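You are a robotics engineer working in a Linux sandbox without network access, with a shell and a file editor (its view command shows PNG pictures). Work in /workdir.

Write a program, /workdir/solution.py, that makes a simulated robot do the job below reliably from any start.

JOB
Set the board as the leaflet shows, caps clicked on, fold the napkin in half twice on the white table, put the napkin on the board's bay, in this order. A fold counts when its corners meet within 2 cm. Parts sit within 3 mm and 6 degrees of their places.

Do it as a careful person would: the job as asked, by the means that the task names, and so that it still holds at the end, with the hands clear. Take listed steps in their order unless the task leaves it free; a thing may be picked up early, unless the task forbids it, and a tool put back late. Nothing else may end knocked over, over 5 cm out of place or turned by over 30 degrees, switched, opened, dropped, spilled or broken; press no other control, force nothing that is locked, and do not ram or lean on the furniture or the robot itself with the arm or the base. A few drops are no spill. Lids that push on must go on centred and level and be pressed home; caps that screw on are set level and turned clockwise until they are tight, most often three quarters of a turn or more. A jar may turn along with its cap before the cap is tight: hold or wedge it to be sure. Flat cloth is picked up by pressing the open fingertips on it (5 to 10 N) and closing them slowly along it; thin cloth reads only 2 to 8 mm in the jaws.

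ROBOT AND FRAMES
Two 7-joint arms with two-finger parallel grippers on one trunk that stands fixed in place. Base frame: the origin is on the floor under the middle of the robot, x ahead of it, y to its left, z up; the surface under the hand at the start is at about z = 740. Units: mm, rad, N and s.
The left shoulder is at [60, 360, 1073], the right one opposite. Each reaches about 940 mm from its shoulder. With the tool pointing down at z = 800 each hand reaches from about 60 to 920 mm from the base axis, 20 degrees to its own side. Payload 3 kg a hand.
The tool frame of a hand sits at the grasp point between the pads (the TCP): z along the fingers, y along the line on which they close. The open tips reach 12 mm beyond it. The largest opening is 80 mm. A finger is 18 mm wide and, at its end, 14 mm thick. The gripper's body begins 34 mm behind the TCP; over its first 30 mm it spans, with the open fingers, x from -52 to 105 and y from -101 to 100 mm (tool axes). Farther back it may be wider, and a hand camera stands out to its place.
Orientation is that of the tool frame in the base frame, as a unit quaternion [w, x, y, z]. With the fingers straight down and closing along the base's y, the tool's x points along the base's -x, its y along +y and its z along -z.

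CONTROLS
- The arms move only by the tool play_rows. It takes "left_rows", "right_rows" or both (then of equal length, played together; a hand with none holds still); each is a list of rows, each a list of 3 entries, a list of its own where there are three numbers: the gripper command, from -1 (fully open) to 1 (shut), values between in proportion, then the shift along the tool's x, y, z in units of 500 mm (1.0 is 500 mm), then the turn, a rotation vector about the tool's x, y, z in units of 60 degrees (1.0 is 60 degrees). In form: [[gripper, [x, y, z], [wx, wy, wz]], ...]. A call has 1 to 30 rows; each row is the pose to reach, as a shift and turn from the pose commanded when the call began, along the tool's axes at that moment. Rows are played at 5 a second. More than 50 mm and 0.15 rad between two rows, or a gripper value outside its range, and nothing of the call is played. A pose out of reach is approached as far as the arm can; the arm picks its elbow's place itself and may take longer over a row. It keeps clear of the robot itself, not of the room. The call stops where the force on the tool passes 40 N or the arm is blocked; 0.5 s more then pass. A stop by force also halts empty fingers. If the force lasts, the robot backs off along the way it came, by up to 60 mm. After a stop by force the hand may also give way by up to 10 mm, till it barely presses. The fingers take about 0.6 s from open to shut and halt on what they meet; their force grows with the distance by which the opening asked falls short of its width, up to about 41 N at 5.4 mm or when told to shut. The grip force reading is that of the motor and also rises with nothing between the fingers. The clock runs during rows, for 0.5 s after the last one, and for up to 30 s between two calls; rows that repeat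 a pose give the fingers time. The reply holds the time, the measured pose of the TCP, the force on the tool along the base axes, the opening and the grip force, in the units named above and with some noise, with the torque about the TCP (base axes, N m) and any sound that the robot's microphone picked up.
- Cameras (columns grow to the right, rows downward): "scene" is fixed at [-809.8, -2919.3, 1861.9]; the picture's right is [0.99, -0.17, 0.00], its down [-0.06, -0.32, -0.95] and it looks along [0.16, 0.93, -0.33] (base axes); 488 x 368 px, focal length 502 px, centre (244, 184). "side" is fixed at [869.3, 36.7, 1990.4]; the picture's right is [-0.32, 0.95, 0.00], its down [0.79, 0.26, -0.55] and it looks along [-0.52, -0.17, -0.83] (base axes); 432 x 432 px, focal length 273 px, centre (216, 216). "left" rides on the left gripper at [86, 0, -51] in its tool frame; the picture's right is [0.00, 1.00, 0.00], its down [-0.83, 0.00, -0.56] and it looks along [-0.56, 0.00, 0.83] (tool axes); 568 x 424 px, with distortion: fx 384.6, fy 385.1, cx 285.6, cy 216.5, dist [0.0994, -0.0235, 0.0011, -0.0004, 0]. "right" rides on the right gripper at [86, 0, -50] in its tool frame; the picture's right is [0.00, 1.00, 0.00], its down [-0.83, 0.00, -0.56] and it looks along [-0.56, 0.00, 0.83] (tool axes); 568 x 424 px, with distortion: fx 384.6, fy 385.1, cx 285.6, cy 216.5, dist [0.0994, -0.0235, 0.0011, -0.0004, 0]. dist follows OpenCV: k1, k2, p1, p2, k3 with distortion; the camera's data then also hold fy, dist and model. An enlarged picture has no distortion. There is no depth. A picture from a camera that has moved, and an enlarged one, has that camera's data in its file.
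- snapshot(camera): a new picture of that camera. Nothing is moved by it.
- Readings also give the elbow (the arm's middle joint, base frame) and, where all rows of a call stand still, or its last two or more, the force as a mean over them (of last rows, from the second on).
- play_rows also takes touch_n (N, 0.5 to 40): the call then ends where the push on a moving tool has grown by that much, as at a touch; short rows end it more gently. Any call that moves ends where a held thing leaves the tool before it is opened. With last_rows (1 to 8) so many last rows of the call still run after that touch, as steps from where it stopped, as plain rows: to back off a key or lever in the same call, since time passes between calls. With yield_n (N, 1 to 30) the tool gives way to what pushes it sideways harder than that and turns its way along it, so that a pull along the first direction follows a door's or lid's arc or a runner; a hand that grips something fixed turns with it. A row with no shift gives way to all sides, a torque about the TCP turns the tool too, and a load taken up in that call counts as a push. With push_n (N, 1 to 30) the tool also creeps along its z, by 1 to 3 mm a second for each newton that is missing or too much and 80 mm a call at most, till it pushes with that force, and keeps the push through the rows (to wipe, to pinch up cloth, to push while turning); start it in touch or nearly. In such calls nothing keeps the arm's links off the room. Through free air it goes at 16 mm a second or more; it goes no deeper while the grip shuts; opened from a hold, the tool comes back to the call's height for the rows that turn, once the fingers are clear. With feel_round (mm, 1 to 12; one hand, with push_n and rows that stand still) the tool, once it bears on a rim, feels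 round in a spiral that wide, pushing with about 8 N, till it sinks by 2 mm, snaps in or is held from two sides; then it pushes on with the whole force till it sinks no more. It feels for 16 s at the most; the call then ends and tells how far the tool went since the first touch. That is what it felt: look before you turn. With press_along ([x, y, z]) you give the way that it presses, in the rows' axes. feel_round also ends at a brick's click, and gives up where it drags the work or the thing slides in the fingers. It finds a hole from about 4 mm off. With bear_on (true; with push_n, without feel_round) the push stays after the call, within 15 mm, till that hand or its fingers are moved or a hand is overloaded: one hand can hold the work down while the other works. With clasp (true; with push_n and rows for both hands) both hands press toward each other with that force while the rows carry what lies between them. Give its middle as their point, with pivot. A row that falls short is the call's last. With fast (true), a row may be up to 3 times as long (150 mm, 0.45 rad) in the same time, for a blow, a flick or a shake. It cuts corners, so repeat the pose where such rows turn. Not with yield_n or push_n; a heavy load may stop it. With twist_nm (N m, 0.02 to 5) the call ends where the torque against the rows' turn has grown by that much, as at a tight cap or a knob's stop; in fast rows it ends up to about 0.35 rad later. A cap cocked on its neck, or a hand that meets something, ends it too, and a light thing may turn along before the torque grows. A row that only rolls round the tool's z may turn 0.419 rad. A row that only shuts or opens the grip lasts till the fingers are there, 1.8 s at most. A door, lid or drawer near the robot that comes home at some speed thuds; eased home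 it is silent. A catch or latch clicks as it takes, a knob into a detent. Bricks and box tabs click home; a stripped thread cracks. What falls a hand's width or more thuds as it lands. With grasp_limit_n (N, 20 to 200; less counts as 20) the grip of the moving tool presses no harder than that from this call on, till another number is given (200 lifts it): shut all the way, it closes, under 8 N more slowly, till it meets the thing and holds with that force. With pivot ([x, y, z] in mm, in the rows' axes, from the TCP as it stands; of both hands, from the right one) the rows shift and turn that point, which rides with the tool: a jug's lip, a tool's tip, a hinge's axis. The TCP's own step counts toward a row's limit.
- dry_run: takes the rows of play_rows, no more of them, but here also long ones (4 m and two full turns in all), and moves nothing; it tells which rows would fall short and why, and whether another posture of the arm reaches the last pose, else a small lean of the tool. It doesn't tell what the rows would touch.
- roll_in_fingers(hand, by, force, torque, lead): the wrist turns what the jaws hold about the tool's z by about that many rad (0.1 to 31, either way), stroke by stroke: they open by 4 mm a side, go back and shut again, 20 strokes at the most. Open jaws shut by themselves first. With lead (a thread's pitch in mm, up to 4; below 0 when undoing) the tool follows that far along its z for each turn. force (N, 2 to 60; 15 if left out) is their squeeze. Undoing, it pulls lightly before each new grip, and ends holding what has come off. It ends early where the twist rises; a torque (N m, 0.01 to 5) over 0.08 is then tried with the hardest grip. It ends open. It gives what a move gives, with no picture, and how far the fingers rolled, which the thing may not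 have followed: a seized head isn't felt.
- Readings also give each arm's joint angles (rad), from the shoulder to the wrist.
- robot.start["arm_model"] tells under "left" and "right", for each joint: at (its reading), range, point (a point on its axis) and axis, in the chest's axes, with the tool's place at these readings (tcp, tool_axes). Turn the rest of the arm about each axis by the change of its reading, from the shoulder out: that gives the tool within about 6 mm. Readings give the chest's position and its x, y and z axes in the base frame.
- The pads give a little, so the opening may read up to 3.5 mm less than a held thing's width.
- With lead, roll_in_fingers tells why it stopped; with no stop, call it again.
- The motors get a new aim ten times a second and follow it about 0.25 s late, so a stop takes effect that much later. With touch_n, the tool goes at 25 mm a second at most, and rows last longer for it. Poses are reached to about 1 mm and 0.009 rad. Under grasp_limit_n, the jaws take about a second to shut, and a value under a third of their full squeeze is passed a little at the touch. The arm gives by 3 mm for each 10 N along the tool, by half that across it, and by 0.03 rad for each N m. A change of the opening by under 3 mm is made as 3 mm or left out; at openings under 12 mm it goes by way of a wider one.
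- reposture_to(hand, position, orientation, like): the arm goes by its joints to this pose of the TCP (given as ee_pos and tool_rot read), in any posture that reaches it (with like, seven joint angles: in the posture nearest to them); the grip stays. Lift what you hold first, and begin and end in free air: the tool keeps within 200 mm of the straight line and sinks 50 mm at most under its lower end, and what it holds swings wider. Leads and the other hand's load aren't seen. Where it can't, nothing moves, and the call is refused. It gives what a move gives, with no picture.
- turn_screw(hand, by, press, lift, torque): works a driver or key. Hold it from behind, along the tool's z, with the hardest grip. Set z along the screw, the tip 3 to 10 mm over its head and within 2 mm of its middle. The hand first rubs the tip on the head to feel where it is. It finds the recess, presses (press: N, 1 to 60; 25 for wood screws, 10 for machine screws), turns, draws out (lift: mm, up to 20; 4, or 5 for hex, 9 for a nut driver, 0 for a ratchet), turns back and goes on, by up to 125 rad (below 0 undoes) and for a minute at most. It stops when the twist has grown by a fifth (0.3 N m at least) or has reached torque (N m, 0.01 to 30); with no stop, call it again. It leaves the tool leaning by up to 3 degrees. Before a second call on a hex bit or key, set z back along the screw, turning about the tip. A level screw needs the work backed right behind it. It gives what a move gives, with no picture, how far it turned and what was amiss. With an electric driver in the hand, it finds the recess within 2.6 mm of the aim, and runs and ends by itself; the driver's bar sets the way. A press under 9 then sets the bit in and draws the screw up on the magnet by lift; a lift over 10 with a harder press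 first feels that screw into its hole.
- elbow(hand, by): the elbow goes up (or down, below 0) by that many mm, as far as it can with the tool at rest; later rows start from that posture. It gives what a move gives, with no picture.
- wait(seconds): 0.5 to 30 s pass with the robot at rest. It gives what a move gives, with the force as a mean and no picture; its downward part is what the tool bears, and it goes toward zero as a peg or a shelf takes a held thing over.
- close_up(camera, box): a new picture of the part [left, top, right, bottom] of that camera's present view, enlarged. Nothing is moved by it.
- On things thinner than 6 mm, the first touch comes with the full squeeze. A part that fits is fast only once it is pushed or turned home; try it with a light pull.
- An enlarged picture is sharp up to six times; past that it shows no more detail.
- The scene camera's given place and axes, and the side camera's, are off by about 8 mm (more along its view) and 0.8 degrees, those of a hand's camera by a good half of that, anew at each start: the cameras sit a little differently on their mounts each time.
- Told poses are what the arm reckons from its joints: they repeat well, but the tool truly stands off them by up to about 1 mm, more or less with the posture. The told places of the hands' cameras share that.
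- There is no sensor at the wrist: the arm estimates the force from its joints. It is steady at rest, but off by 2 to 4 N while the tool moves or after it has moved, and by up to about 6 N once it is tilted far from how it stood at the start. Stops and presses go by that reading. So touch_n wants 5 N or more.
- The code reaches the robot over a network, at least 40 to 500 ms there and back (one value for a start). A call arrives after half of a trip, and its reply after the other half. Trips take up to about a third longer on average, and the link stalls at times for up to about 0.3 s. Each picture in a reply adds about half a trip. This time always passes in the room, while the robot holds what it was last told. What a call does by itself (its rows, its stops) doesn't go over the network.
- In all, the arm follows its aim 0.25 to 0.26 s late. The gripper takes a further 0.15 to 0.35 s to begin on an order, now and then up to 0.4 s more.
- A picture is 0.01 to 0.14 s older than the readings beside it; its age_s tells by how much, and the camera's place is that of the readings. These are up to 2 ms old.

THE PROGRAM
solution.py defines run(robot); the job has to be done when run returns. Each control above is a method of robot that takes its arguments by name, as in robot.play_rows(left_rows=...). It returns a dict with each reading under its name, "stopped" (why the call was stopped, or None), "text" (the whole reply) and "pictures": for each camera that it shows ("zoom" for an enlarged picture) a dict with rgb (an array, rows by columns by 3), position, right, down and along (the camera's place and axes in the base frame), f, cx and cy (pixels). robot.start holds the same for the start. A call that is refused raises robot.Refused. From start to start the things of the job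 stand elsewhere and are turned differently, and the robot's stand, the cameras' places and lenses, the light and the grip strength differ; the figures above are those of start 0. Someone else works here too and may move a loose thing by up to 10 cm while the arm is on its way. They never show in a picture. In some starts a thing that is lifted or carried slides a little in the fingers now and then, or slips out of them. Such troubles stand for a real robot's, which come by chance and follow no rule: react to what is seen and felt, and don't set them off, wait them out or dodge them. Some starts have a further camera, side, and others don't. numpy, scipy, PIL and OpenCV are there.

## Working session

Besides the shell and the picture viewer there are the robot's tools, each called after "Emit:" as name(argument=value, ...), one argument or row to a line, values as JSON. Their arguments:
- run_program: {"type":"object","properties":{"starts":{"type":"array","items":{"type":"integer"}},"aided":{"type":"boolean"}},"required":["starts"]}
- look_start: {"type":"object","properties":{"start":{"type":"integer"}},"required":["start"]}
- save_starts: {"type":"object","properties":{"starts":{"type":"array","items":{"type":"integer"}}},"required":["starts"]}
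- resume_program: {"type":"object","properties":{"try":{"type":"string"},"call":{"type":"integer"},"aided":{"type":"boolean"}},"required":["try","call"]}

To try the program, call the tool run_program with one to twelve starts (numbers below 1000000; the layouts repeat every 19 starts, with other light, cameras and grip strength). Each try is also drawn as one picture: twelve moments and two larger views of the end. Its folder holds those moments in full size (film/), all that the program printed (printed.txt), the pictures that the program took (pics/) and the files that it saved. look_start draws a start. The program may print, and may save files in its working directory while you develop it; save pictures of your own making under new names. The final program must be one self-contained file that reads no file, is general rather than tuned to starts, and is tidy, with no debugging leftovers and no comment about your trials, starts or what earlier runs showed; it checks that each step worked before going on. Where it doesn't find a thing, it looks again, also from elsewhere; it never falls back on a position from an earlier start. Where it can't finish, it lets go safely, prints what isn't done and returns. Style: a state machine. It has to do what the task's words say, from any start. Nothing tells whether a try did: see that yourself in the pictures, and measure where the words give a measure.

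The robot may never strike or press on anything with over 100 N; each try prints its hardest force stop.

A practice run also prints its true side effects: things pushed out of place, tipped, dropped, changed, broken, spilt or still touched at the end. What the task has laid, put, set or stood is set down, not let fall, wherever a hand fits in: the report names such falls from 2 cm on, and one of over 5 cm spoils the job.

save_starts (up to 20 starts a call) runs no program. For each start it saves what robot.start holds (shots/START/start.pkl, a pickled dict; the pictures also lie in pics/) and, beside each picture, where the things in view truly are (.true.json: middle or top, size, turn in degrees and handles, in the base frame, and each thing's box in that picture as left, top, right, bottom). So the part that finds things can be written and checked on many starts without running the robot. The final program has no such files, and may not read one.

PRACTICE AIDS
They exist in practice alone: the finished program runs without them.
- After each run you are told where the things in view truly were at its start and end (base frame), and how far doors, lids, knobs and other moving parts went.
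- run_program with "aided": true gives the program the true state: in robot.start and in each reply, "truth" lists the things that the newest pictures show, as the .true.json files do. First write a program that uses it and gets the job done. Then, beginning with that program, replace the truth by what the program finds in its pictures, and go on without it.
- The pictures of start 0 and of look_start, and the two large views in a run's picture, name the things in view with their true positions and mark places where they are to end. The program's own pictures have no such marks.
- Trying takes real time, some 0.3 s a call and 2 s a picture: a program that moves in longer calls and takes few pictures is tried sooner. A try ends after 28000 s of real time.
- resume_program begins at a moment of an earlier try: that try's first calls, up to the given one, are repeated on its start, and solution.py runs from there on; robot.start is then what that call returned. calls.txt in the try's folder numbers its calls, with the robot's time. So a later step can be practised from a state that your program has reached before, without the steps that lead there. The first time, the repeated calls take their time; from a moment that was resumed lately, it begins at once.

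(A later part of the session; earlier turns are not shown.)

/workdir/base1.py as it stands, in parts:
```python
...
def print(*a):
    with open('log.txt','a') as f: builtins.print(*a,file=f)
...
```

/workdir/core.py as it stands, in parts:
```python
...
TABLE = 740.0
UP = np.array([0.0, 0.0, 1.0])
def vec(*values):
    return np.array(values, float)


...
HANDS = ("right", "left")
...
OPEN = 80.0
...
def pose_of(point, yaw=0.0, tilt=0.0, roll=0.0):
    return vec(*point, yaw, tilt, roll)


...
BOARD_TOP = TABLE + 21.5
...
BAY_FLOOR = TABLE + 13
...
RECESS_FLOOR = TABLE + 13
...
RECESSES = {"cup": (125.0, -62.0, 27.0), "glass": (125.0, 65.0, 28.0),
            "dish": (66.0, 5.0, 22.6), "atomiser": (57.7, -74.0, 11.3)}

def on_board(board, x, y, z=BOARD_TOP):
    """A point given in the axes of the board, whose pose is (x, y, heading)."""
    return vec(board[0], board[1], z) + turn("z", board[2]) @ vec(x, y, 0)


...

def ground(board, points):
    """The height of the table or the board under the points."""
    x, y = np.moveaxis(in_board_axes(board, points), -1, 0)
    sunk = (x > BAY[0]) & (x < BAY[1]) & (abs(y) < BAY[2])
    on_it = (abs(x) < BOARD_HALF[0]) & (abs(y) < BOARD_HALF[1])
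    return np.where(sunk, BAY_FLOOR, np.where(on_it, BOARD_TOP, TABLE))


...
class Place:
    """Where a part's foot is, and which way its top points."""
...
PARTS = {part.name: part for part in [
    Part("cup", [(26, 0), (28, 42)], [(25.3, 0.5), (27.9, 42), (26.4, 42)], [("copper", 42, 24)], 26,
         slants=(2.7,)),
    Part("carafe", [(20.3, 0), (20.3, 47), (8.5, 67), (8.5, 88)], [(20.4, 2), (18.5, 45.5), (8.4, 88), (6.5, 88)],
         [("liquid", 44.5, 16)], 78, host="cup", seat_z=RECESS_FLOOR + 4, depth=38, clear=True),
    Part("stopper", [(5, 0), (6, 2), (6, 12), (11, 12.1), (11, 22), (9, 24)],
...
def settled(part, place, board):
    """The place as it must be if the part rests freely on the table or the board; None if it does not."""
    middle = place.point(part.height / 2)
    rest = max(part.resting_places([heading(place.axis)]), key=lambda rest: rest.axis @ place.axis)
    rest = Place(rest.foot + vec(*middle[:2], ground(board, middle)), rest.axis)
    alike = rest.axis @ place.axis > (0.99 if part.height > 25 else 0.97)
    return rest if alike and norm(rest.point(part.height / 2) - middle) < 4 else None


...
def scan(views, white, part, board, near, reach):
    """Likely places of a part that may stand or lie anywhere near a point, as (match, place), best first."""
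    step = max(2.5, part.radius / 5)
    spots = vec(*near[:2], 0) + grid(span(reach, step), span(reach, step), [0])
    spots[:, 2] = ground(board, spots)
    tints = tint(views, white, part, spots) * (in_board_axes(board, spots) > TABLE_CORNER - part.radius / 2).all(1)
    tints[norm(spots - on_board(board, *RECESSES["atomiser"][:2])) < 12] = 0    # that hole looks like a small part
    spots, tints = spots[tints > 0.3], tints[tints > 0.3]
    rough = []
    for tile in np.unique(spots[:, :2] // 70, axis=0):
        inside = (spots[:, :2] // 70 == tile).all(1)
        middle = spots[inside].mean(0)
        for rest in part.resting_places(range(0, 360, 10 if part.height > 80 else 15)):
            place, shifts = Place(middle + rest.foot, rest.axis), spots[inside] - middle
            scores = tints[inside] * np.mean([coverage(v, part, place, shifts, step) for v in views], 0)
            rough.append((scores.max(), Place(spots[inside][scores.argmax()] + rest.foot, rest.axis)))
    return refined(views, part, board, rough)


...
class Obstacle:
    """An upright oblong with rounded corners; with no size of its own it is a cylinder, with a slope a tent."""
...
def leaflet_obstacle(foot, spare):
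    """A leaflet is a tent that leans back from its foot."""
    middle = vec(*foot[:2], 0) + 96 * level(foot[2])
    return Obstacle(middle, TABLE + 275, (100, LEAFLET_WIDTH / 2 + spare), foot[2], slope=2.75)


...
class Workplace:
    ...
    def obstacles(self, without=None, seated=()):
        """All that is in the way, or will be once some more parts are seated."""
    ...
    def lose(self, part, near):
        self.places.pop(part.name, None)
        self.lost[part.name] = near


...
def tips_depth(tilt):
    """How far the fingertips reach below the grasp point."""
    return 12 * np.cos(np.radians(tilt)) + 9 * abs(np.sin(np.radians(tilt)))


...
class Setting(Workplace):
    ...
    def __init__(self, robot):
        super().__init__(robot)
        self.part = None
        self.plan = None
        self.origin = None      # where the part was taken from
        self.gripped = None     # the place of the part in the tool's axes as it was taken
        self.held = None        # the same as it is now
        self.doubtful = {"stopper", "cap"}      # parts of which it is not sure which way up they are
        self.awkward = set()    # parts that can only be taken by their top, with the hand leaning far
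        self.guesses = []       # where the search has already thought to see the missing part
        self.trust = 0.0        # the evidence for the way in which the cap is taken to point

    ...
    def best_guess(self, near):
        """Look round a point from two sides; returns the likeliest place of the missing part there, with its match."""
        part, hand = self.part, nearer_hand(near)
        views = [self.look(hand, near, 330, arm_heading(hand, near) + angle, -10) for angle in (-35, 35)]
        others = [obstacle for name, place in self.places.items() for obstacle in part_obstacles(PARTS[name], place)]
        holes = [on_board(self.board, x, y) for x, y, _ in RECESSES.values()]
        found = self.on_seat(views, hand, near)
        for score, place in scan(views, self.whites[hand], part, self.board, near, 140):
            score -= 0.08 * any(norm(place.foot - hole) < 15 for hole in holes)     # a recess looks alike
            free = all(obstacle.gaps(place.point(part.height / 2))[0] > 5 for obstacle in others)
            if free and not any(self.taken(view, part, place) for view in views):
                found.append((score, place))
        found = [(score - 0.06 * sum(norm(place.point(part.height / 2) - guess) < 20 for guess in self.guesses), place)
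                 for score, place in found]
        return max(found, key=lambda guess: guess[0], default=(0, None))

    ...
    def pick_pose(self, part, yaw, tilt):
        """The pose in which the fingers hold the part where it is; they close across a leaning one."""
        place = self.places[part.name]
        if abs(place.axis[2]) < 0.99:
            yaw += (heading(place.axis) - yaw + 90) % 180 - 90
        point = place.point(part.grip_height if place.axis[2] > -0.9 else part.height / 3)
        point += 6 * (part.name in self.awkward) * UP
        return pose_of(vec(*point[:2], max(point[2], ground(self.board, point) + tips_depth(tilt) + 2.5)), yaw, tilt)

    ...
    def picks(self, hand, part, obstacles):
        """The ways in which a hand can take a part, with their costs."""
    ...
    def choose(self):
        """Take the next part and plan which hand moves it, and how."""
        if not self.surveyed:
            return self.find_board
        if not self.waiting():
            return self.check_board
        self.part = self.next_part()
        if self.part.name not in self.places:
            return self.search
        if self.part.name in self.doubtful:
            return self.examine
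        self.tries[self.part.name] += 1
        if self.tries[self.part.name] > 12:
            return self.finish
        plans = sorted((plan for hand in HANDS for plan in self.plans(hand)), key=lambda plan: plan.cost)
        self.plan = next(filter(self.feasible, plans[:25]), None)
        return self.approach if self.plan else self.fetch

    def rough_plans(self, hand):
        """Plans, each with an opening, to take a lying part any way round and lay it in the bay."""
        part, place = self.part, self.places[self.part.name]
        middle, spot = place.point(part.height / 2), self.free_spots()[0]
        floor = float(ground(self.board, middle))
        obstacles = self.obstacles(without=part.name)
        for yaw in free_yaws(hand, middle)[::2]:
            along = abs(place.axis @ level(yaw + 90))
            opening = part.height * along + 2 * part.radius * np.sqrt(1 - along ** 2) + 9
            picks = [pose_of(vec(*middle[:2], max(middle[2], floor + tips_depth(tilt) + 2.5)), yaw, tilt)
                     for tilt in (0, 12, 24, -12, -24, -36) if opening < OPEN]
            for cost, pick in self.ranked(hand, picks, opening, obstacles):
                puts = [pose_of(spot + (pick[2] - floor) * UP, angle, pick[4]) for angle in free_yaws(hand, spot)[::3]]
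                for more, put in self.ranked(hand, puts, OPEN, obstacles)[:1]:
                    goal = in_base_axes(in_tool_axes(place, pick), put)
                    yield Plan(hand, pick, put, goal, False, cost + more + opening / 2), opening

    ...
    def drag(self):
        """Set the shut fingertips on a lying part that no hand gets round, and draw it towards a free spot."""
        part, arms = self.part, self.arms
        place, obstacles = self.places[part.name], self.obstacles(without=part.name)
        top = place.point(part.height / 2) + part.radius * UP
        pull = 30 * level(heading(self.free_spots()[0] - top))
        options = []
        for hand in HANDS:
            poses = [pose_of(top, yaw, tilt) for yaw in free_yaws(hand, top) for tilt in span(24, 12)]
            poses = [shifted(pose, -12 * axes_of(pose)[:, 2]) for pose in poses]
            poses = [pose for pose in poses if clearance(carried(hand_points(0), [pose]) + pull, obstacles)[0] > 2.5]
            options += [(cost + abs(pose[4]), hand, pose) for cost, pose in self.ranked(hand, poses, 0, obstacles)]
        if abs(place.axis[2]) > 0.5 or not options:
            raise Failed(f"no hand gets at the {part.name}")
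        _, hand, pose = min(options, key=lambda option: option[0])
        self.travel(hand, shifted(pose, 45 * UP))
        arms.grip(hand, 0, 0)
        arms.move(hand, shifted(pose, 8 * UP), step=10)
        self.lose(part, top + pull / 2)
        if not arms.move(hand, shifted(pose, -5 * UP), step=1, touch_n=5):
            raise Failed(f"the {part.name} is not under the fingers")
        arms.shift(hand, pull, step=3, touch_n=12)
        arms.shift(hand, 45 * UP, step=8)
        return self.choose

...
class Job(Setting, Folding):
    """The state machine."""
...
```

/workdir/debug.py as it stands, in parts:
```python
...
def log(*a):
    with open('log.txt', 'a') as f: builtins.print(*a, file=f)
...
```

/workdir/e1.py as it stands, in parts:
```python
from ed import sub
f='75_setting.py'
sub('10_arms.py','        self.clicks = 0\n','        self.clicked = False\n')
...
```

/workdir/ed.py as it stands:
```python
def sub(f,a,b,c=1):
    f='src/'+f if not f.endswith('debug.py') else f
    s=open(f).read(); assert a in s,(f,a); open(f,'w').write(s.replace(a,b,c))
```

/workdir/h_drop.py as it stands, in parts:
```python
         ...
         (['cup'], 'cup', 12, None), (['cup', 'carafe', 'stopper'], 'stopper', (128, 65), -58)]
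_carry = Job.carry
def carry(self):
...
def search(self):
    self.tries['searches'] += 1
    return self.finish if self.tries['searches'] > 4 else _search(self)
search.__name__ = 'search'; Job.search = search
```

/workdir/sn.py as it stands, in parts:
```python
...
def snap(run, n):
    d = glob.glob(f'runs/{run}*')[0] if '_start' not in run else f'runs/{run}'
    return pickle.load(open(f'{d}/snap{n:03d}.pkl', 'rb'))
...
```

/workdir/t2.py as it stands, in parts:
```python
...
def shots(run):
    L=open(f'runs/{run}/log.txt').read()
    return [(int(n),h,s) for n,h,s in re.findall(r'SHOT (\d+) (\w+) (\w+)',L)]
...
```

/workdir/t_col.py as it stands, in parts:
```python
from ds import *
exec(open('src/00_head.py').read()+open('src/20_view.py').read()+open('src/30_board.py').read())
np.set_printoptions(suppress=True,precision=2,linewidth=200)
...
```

```bash
cd /workdir; for s in 1216 1219 1223 1218; do echo == $s; grep -E "^(NOTE|FAIL|STATE (search|examine|fetch|drag))|SHOT.*(search|examine|grasp|choose)" runs/057_start$s/log.txt | awk '/DROP|NOTE cap/{p=1} p' | cut -c1-180 | head -22; done
```

```text
== 1216
NOTE cap right [ 721.6 -191.6  759.    14.3    0. ] [ 572.8 -235.8  830.    13.6    0. ] True 14
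  SHOT 25 right choose [721.0, -190.0, 752.0] tilt 0
NOTE refresh cap True [ 720.9 -191.9  740. ] 0.58
  SHOT 26 right grasp [721.0, -190.0, 752.0] tilt 0
NOTE refresh cap True [ 720.8 -191.8  740. ] 0.49
NOTE DROP cap [ 513.4 -241.   814.8]
STATE search cap t=195 real=292
  SHOT 27 right search [530.0, -244.0, 765.0] tilt 180
  SHOT 28 right search [530.0, -244.0, 765.0] tilt 180
NOTE scan_seat cap 0.13 [ 560.1 -233.1  823.7] [-0.5  0.2  0.8] 0.12 [ 568.  -238.5  818.8] [-0.2 -0.   1. ]
NOTE scan cap 0.41 [ 530.9 -245.9  765. ] [0. 0. 1.] 0.40 [ 530.8 -245.9  765. ] [-0. -0. -1.] 0.27 [ 575.  -235.4  773.5] [-0. -0. -1.]
STATE examine cap t=204 real=320
  SHOT 29 left examine [530.0, -244.0, 765.0] tilt 180
  SHOT 30 left examine [530.0, -244.0, 765.0] tilt 180
NOTE scan cap 0.36 [ 529.9 -245.   765. ] [-0. -0. -1.] 0.35 [ 529.8 -244.7  765. ] [0. 0. 1.] 0.16 [ 532.6 -243.6  763.4] [-0.9 -0.5  0. ]
NOTE scan_seat cap 0.10 [ 568.3 -239.1  824.5] [ 0.  -0.5  0.8] 0.10 [ 568.9 -226.9  818.9] [0.5 0.1 0.9]
NOTE cap right [ 529.8 -244.7  778.   163.8   -1. ] [ 572.8 -235.8  836.    13.6   -1. ] True 25
  SHOT 31 right choose [530.0, -244.0, 765.0] tilt 180
NOTE refresh cap True [ 530.  -245.8  753. ] 0.44
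STATE drag cap t=255 real=393
FAIL drag Failed('no hand gets at the cap') 
STATE drag cap t=264 real=406
== 1219
NOTE cap right [ 865.5 -131.4  759.    45.8   21. ] [ 722.7 -133.6  830.    18.9   21. ] True 44
  SHOT 29 right choose [866.0, -131.0, 752.0] tilt 0
NOTE refresh cap True [ 865.1 -131.9  740. ] 0.56
  SHOT 30 right grasp [865.0, -71.0, 752.0] tilt 0
NOTE refresh cap False [ 865.1 -131.9  740. ] 0.02
FAIL grasp Failed('the cap is not under the fingers') 
STATE search cap t=236 real=334
  SHOT 31 right search [865.0, -71.0, 752.0] tilt 0
  SHOT 32 right search [865.0, -71.0, 752.0] tilt 0
NOTE scan cap 0.58 [865.  -72.1 752. ] [0. 0. 1.] 0.52 [864.9 -72.2 752. ] [-0. -0. -1.] 0.29 [866.6 -68.8 750.4] [-0.5 -0.9  0. ]
STATE examine cap t=246 real=350
  SHOT 33 right examine [865.0, -71.0, 752.0] tilt 0
  SHOT 34 right examine [865.0, -71.0, 752.0] tilt 0
NOTE scan cap 0.57 [864.4 -71.9 752. ] [0. 0. 1.] 0.49 [864.5 -71.8 752. ] [-0. -0. -1.] 0.23 [864.4 -71.6 750.4] [-0.1 -1.   0. ]
STATE drag cap t=258 real=385
FAIL drag Failed('no hand gets at the cap') 
STATE drag cap t=270 real=402
FAIL drag Failed('no hand gets at the cap') 
STATE drag cap t=270 real=418
FAIL drag Failed('no hand gets at the cap') 
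STATE drag cap t=270 real=434
FAIL drag Failed('no hand gets at the cap') 
== 1223
NOTE DROP stopper [ 576.5 -143.3  771.3]
STATE search stopper t=251 real=383
  SHOT 31 right search [595.0, -132.0, 763.0] tilt 63
  SHOT 32 right search [595.0, -132.0, 763.0] tilt 63
NOTE scan stopper 0.17 [ 593.9 -132.   771.3] [0.3 0.9 0.4] 0.17 [ 594.8 -130.5  764.3] [ 0.6 -0.7  0.5] 0.16 [ 636.7 -140.6  749.8] [0.9 0.  0.4]
  SHOT 33 right search [595.0, -132.0, 763.0] tilt 63
  SHOT 34 right search [595.0, -132.0, 763.0] tilt 63
NOTE scan stopper 0.20 [ 594.6 -130.5  771.3] [ 0.5 -0.7  0.4] 0.19 [ 741.1 -274.   749.8] [ 0.9 -0.1  0.4] 0.16 [ 602.5 -137.3  771.3] [-0.8  0.4  0.4]
  SHOT 35 left search [595.0, -132.0, 763.0] tilt 63
  SHOT 36 left search [595.0, -132.0, 763.0] tilt 63
NOTE scan stopper 0.17 [ 621.7 -100.2  749.8] [ 0.  -0.9  0.4] 0.15 [501.6 -97.4 749.8] [ 0.  -0.9  0.4] 0.15 [ 622.  -109.6  753.1] [-0.1  0.9 -0.4]
  SHOT 37 right search [595.0, -132.0, 763.0] tilt 63
  SHOT 38 right search [595.0, -132.0, 763.0] tilt 63
NOTE scan stopper 0.18 [ 595.3 -130.1  763.8] [ 0.6 -0.7  0.4] 0.17 [ 603.6 -136.5  771.3] [-0.8  0.5  0.4] 0.15 [ 594.4 -131.   773.5] [0. 0. 1.]
  SHOT 39 right search [595.0, -132.0, 763.0] tilt 63
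  SHOT 40 right search [595.0, -132.0, 763.0] tilt 63
NOTE scan stopper 0.18 [ 318.4 -117.9  762.8] [-0.   0.9  0.4] 0.16 [ 419.6 -299.8  762.8] [-0.  -0.9  0.4] 0.15 [ 480.9 -117.2  762.8] [-0.   0.9  0.4]
  SHOT 41 right search [595.0, -132.0, 763.0] tilt 63
  SHOT 42 right search [595.0, -132.0, 763.0] tilt 63
NOTE scan stopper 0.17 [ 437.2 -116.3  762.8] [0.  0.9 0.4] 0.17 [ 422.7 -116.7  762.8] [0.  0.9 0.4] 0.17 [ 376.7 -117.1  762.8] [0.  0.9 0.4]
  SHOT 43 right search [595.0, -132.0, 763.0] tilt 63
  SHOT 44 right search [595.0, -132.0, 763.0] tilt 63
== 1218
NOTE DROP carafe [ 704.5 -280.   821.8]
STATE search carafe t=172 real=230
  SHOT 25 right search [708.0, -281.0, 839.0] tilt 0
  SHOT 26 right search [708.0, -281.0, 839.0] tilt 0
NOTE scan_seat carafe 0.12 [ 728.6 -292.   816.3] [ 0.8 -0.2  0.6] 0.11 [ 679.9 -262.5  805.4] [-0.3  0.6  0.7]
NOTE scan carafe 0.12 [ 722.5 -270.8  781.8] [0.5 0.9 0. ] 0.12 [ 730.9 -273.7  781.8] [-0.4 -0.9  0. ] 0.11 [ 706.1 -271.2  781.4] [ 0.9 -0.1  0.3]
  SHOT 27 right search [708.0, -281.0, 839.0] tilt 0
  SHOT 28 right search [708.0, -281.0, 839.0] tilt 0
NOTE scan carafe 0.13 [ 719.4 -279.   805.5] [0. 0. 1.] 0.12 [ 706.  -272.3  781.8] [0.9 0.5 0. ] 0.11 [ 709.  -280.4  781.8] [0.2 1.  0. ]
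  SHOT 29 right search [708.0, -281.0, 839.0] tilt 0
  SHOT 30 right search [708.0, -281.0, 839.0] tilt 0
NOTE scan carafe 0.17 [ 715.2 -283.4  805.5] [0. 0. 1.] 0.11 [ 706.1 -279.1  781.8] [-1.   0.1  0. ] 0.10 [ 710.1 -280.7  781.8] [ 0.2 -1.   0. ]
  SHOT 31 right search [708.0, -281.0, 839.0] tilt 0
  SHOT 32 right search [708.0, -281.0, 839.0] tilt 0
NOTE scan carafe
  SHOT 33 right search [708.0, -281.0, 839.0] tilt 0
  SHOT 34 right search [708.0, -281.0, 839.0] tilt 0
NOTE scan carafe
  SHOT 35 left search [708.0, -281.0, 839.0] tilt 0
  SHOT 36 left search [708.0, -281.0, 839.0] tilt 0
NOTE scan carafe
  SHOT 37 left search [708.0, -281.0, 839.0] tilt 0
```

```bash
cd /workdir; for s in 1223 1218; do echo == $s; grep -E "^(NOTE|FAIL|STATE (search|examine|fetch|drag))" runs/057_start$s/log.txt | awk '/DROP/{p=1} p' | grep -v "scan carafe$" | cut -c1-180 | tail -n +8 | head -16; done; cat > t53.py <<'E'
from sn import *
import core, re
def job_of(run,n):
    o=snap(run,n); j=Job.__new__(Job); J=o['job']
    j.board=J['board']; j.places={k:Place(*v) for k,v in J['places'].items()}; j.lost={}; j.napkin=None; j.awkward=set(); j.tries=Counter()
    line=[l for l in open(f'runs/{run}/log.txt') if l.startswith("NOTE {")][-1]; obs=eval(line[line.index('[(['):])
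    m,h,a=obs[0]
    j.fixed=[Obstacle(vec(*m),TABLE+275,tuple(h),a,slope=2.75),leaflet_obstacle(vec(*on_board(j.board,295,-520)[:2],0),5),Obstacle(on_board(j.board,0,-800),TABLE+108,(600,490),j.board[2])]
    print(obs[0]); return j
j=job_of('057_start1219',34); j.part=PARTS['cap']; j.places['cap']=Place(vec(864.4,-71.9,740),UP)
for gone in ([],['dish','atomiser'],['dish','atomiser','carafe','cup']):
    for k in gone: j.places.pop(k,None)
    for aw in (set(),{'cap'}):
        j.awkward=aw
        print(gone,aw,[(h,round(c),p[:5].round()) for h in HANDS for c,p in j.picks(h,j.part,j.obstacles(without='cap'))][:4])
E
python t53.py
```

```text
== 1223
NOTE scan stopper 0.17 [ 437.2 -116.3  762.8] [0.  0.9 0.4] 0.17 [ 422.7 -116.7  762.8] [0.  0.9 0.4] 0.17 [ 376.7 -117.1  762.8] [0.  0.9 0.4]
NOTE scan stopper 0.22 [ 744.5 -280.3  749.8] [ 0.9 -0.1  0.4] 0.15 [ 618.5 -312.7  771.3] [-0.3  0.8  0.4] 0.15 [ 753.4 -287.7  749.8] [ 0.9 -0.1  0.4]
STATE examine stopper t=368 real=564
NOTE scan stopper 0.21 [ 743.4 -275.9  749.8] [ 0.9 -0.1  0.4] 0.18 [ 753.9 -291.4  749.8] [ 0.9 -0.1  0.4] 0.13 [ 768.  -293.6  749.8] [-0.5  0.8  0.4]
STATE drag stopper t=382 real=586
FAIL drag Failed('no hand gets at the stopper') 
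STATE drag stopper t=392 real=596
FAIL drag Failed('no hand gets at the stopper') 
STATE drag stopper t=392 real=598
FAIL drag Failed('no hand gets at the stopper') 
STATE drag stopper t=392 real=599
FAIL drag Failed('no hand gets at the stopper') 
STATE drag stopper t=392 real=601
FAIL drag Failed('no hand gets at the stopper') 
STATE drag stopper t=392 real=603
FAIL drag Failed('no hand gets at the stopper') 
== 1218
STATE search carafe t=284 real=402
NOTE scan_seat carafe 0.24 [ 706.7 -281.1  839.7] [-0. -0.  1.] 0.11 [ 726.9 -290.1  821.6] [ 0.8 -0.1  0.6]
NOTE scan carafe 0.13 [ 722.4 -270.8  781.8] [0.5 0.9 0. ] 0.10 [ 697.3 -286.9  781.8] [ 0.8 -0.6  0. ] 0.10 [ 730.2 -287.7  781.8] [-0.7  0.7  0. ]
STATE examine carafe t=295 real=440
NOTE scan carafe 0.14 [ 716.3 -298.1  810.7] [ 0.1 -0.1  1. ] 0.12 [ 737.7 -284.1  760.3] [-0.8 -0.6  0. ] 0.11 [ 697.4 -285.4  781.8] [ 0.5 -0.9  0. ]
NOTE scan_seat carafe 0.30 [ 706.3 -281.4  839.3] [ 0. -0.  1.] 0.11 [ 726.9 -277.8  824.1] [0.6 0.1 0.8]
NOTE carafe right [ 706.5 -281.4  873.3    6.9    0. ] [ 688.9 -271.5  835.     8.     0.3] True 0
NOTE refresh carafe True [ 706.2 -281.2  795.3] 0.42
NOTE refresh carafe True [ 706.4 -281.1  795.3] 0.40
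NOTE refresh cup True [ 688.8 -271.2  753. ] 0.33
NOTE measure_hold carafe shift [0.2 0.5 0.1] swing [-0.  -0.1  0. ] board [ 563.6 -209.8    0.2]
NOTE has_sunk carafe True [0.9 0.  0.2]
NOTE refresh carafe True [ 689.4 -271.5  757. ] 0.43
([1021.0, -26.0], [100.0, 216.0], 8)
[] set() [('right', 27, array([864., -72., 759., 190., -30.]))]
[] {'cap'} [('right', 35, array([864., -72., 765., 185., -40.])), ('right', 17, array([864., -72., 765., 190., -37.])), ('right', 15, array([864., -72., 765., 190., -34.])), ('right', 16, array([864., -72., 765., 190., -31.]))]
['dish', 'atomiser'] set() [('right', 27, array([864., -72., 759., 190., -30.]))]
['dish', 'atomiser'] {'cap'} [('right', 35, array([864., -72., 765., 185., -40.])), ('right', 17, array([864., -72., 765., 190., -37.])), ('right', 15, array([864., -72., 765., 190., -34.])), ('right', 16, array([864., -72., 765., 190., -31.]))]
['dish', 'atomiser', 'carafe', 'cup'] set() [('right', 27, array([864., -72., 759., 190., -30.]))]
['dish', 'atomiser', 'carafe', 'cup'] {'cap'} [('right', 35, array([864., -72., 765., 185., -40.])), ('right', 17, array([864., -72., 765., 190., -37.])), ('right', 15, array([864., -72., 765., 190., -34.])), ('right', 16, array([864., -72., 765., 190., -31.]))]
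```

```bash
cd /workdir; python - <<'E'
from ed import sub
sub('30_board.py', '''def ground(board, points):
    """The height of the table or the board under the points."""
''', '''def ground(board, points, radius=np.inf):
    """The height of the table or the board under the points; a thing of small radius sinks into the recesses."""
''')
sub('30_board.py', '''    return np.where(sunk, BAY_FLOOR, np.where(on_it, BOARD_TOP, TABLE))
''', '''    holed = np.any([np.hypot(x - a, y - b) < size - radius for a, b, size in RECESSES.values()], 0)
    return np.select([holed, sunk, on_it], [RECESS_FLOOR, BAY_FLOOR, BOARD_TOP], TABLE)
''')
sub('40_parts.py', "vec(*middle[:2], ground(board, middle)), rest.axis)", "vec(*middle[:2], ground(board, middle, part.radius)), rest.axis)")
sub('40_parts.py', "spots[:, 2] = ground(board, spots)", "spots[:, 2] = ground(board, spots, part.radius)")
sub('75_setting.py', '''        holes = [on_board(self.board, x, y) for x, y, _ in RECESSES.values()]
''', '''        others += [obstacle for obstacle in self.fixed if obstacle.slope]      # the leaflets show the parts too
        holes = [on_board(self.board, x, y) for x, y, size in RECESSES.values() if size < part.radius + 10]
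''')
sub('75_setting.py', '''        point += 6 * (part.name in self.awkward) * UP
''', '''        point += 6 * (part.name in self.awkward and abs(place.axis[2]) >= 0.99) * UP
''')
sub('75_setting.py', '''        return self.approach if self.plan else self.fetch
''', '''        if self.plan is None and self.part.name not in self.awkward:
            self.awkward.add(self.part.name)
            return self.choose
        return self.approach if self.plan else self.fetch
''')
sub('75_setting.py', '''            picks = [pose_of(vec(*middle[:2], max(middle[2], floor + tips_depth(tilt) + 2.5)), yaw, tilt)
                     for tilt in (0, 12, 24, -12, -24, -36) if opening < OPEN]
''', '''            over_rim = max(along, abs(place.axis[2])) > 0.95 and middle[2] > BOARD_TOP
            picks = [pose_of(vec(*middle[:2], max(middle[2], low + tips_depth(tilt) + 2.5)), yaw, tilt)
                     for low in [floor] + [BOARD_TOP] * int(over_rim)
                     for tilt in (0, 12, 24, -12, -24, -36) if opening < OPEN]
''')
sub('75_setting.py', '''        if abs(place.axis[2]) > 0.5 or not options:
            raise''', '''        if abs(place.axis[2]) > 0.5 or not options:
            self.lose(part, self.lost.get(part.name, top))
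            raise''')
sub('75_setting.py', '''        self.awkward = set()    # parts that can only be taken by their top, with the hand leaning far
''', '''        self.awkward = set()    # parts that can only be taken high up, or with the hand leaning far
''')
E
grep -n "awkward" src/*.py
python - <<'E'
s=open('/workdir/h_drop.py').read()
a=s.index('CASES'); b=s.index('_carry =')
s=s[:a]+'''CASES = [(['atomiser', 'cap'], 'cap', (14, -80), -58), (['atomiser', 'cap'], 'cap', (2, -80), -58), (['dish', 'atomiser', 'cap'], 'cap', (-8, -84), -58),
         (['dish', 'atomiser', 'cap'], 'cap', (10, -78), -58), (['glass', 'dish', 'atomiser', 'cap'], 'cap', 9, None), (['atomiser', 'cap'], 'cap', (10, 80), -58),
         (['cup', 'carafe', 'stopper'], 'stopper', (66, 5), -58), (['cup', 'carafe', 'stopper'], 'stopper', (128, 65), -58)]
'''+s[b:]
s=s.replace("self.tries['searches'] > 4","self.tries['searches'] > 3")
open('/workdir/h_drop.py','w').write(s)
E
./build.sh h_drop.py; awk 'length>120' core.py
```

```text
src/75_setting.py:53:        self.awkward = set()    # parts that can only be taken high up, or with the hand leaning far
src/75_setting.py:112:        self.awkward.discard(part.name)
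src/75_setting.py:130:        point += 6 * (part.name in self.awkward and abs(place.axis[2]) >= 0.99) * UP
src/75_setting.py:145:            if new and gaps[i] > 2.5 and strain(hand, poses[i], -6 if self.awkward else 0) == 0:
src/75_setting.py:154:        for tilt in range(-58, 45, 3) if part.name in self.awkward else tilts:
src/75_setting.py:179:                self.awkward.add(part.name)
src/75_setting.py:253:        if self.plan is None and self.part.name not in self.awkward:
src/75_setting.py:254:            self.awkward.add(self.part.name)
src/75_setting.py:278:        """Bring an awkwardly lying part to the bay, where there is room to take it properly."""
src/75_setting.py:375:        self.awkward.discard(part.name)
```

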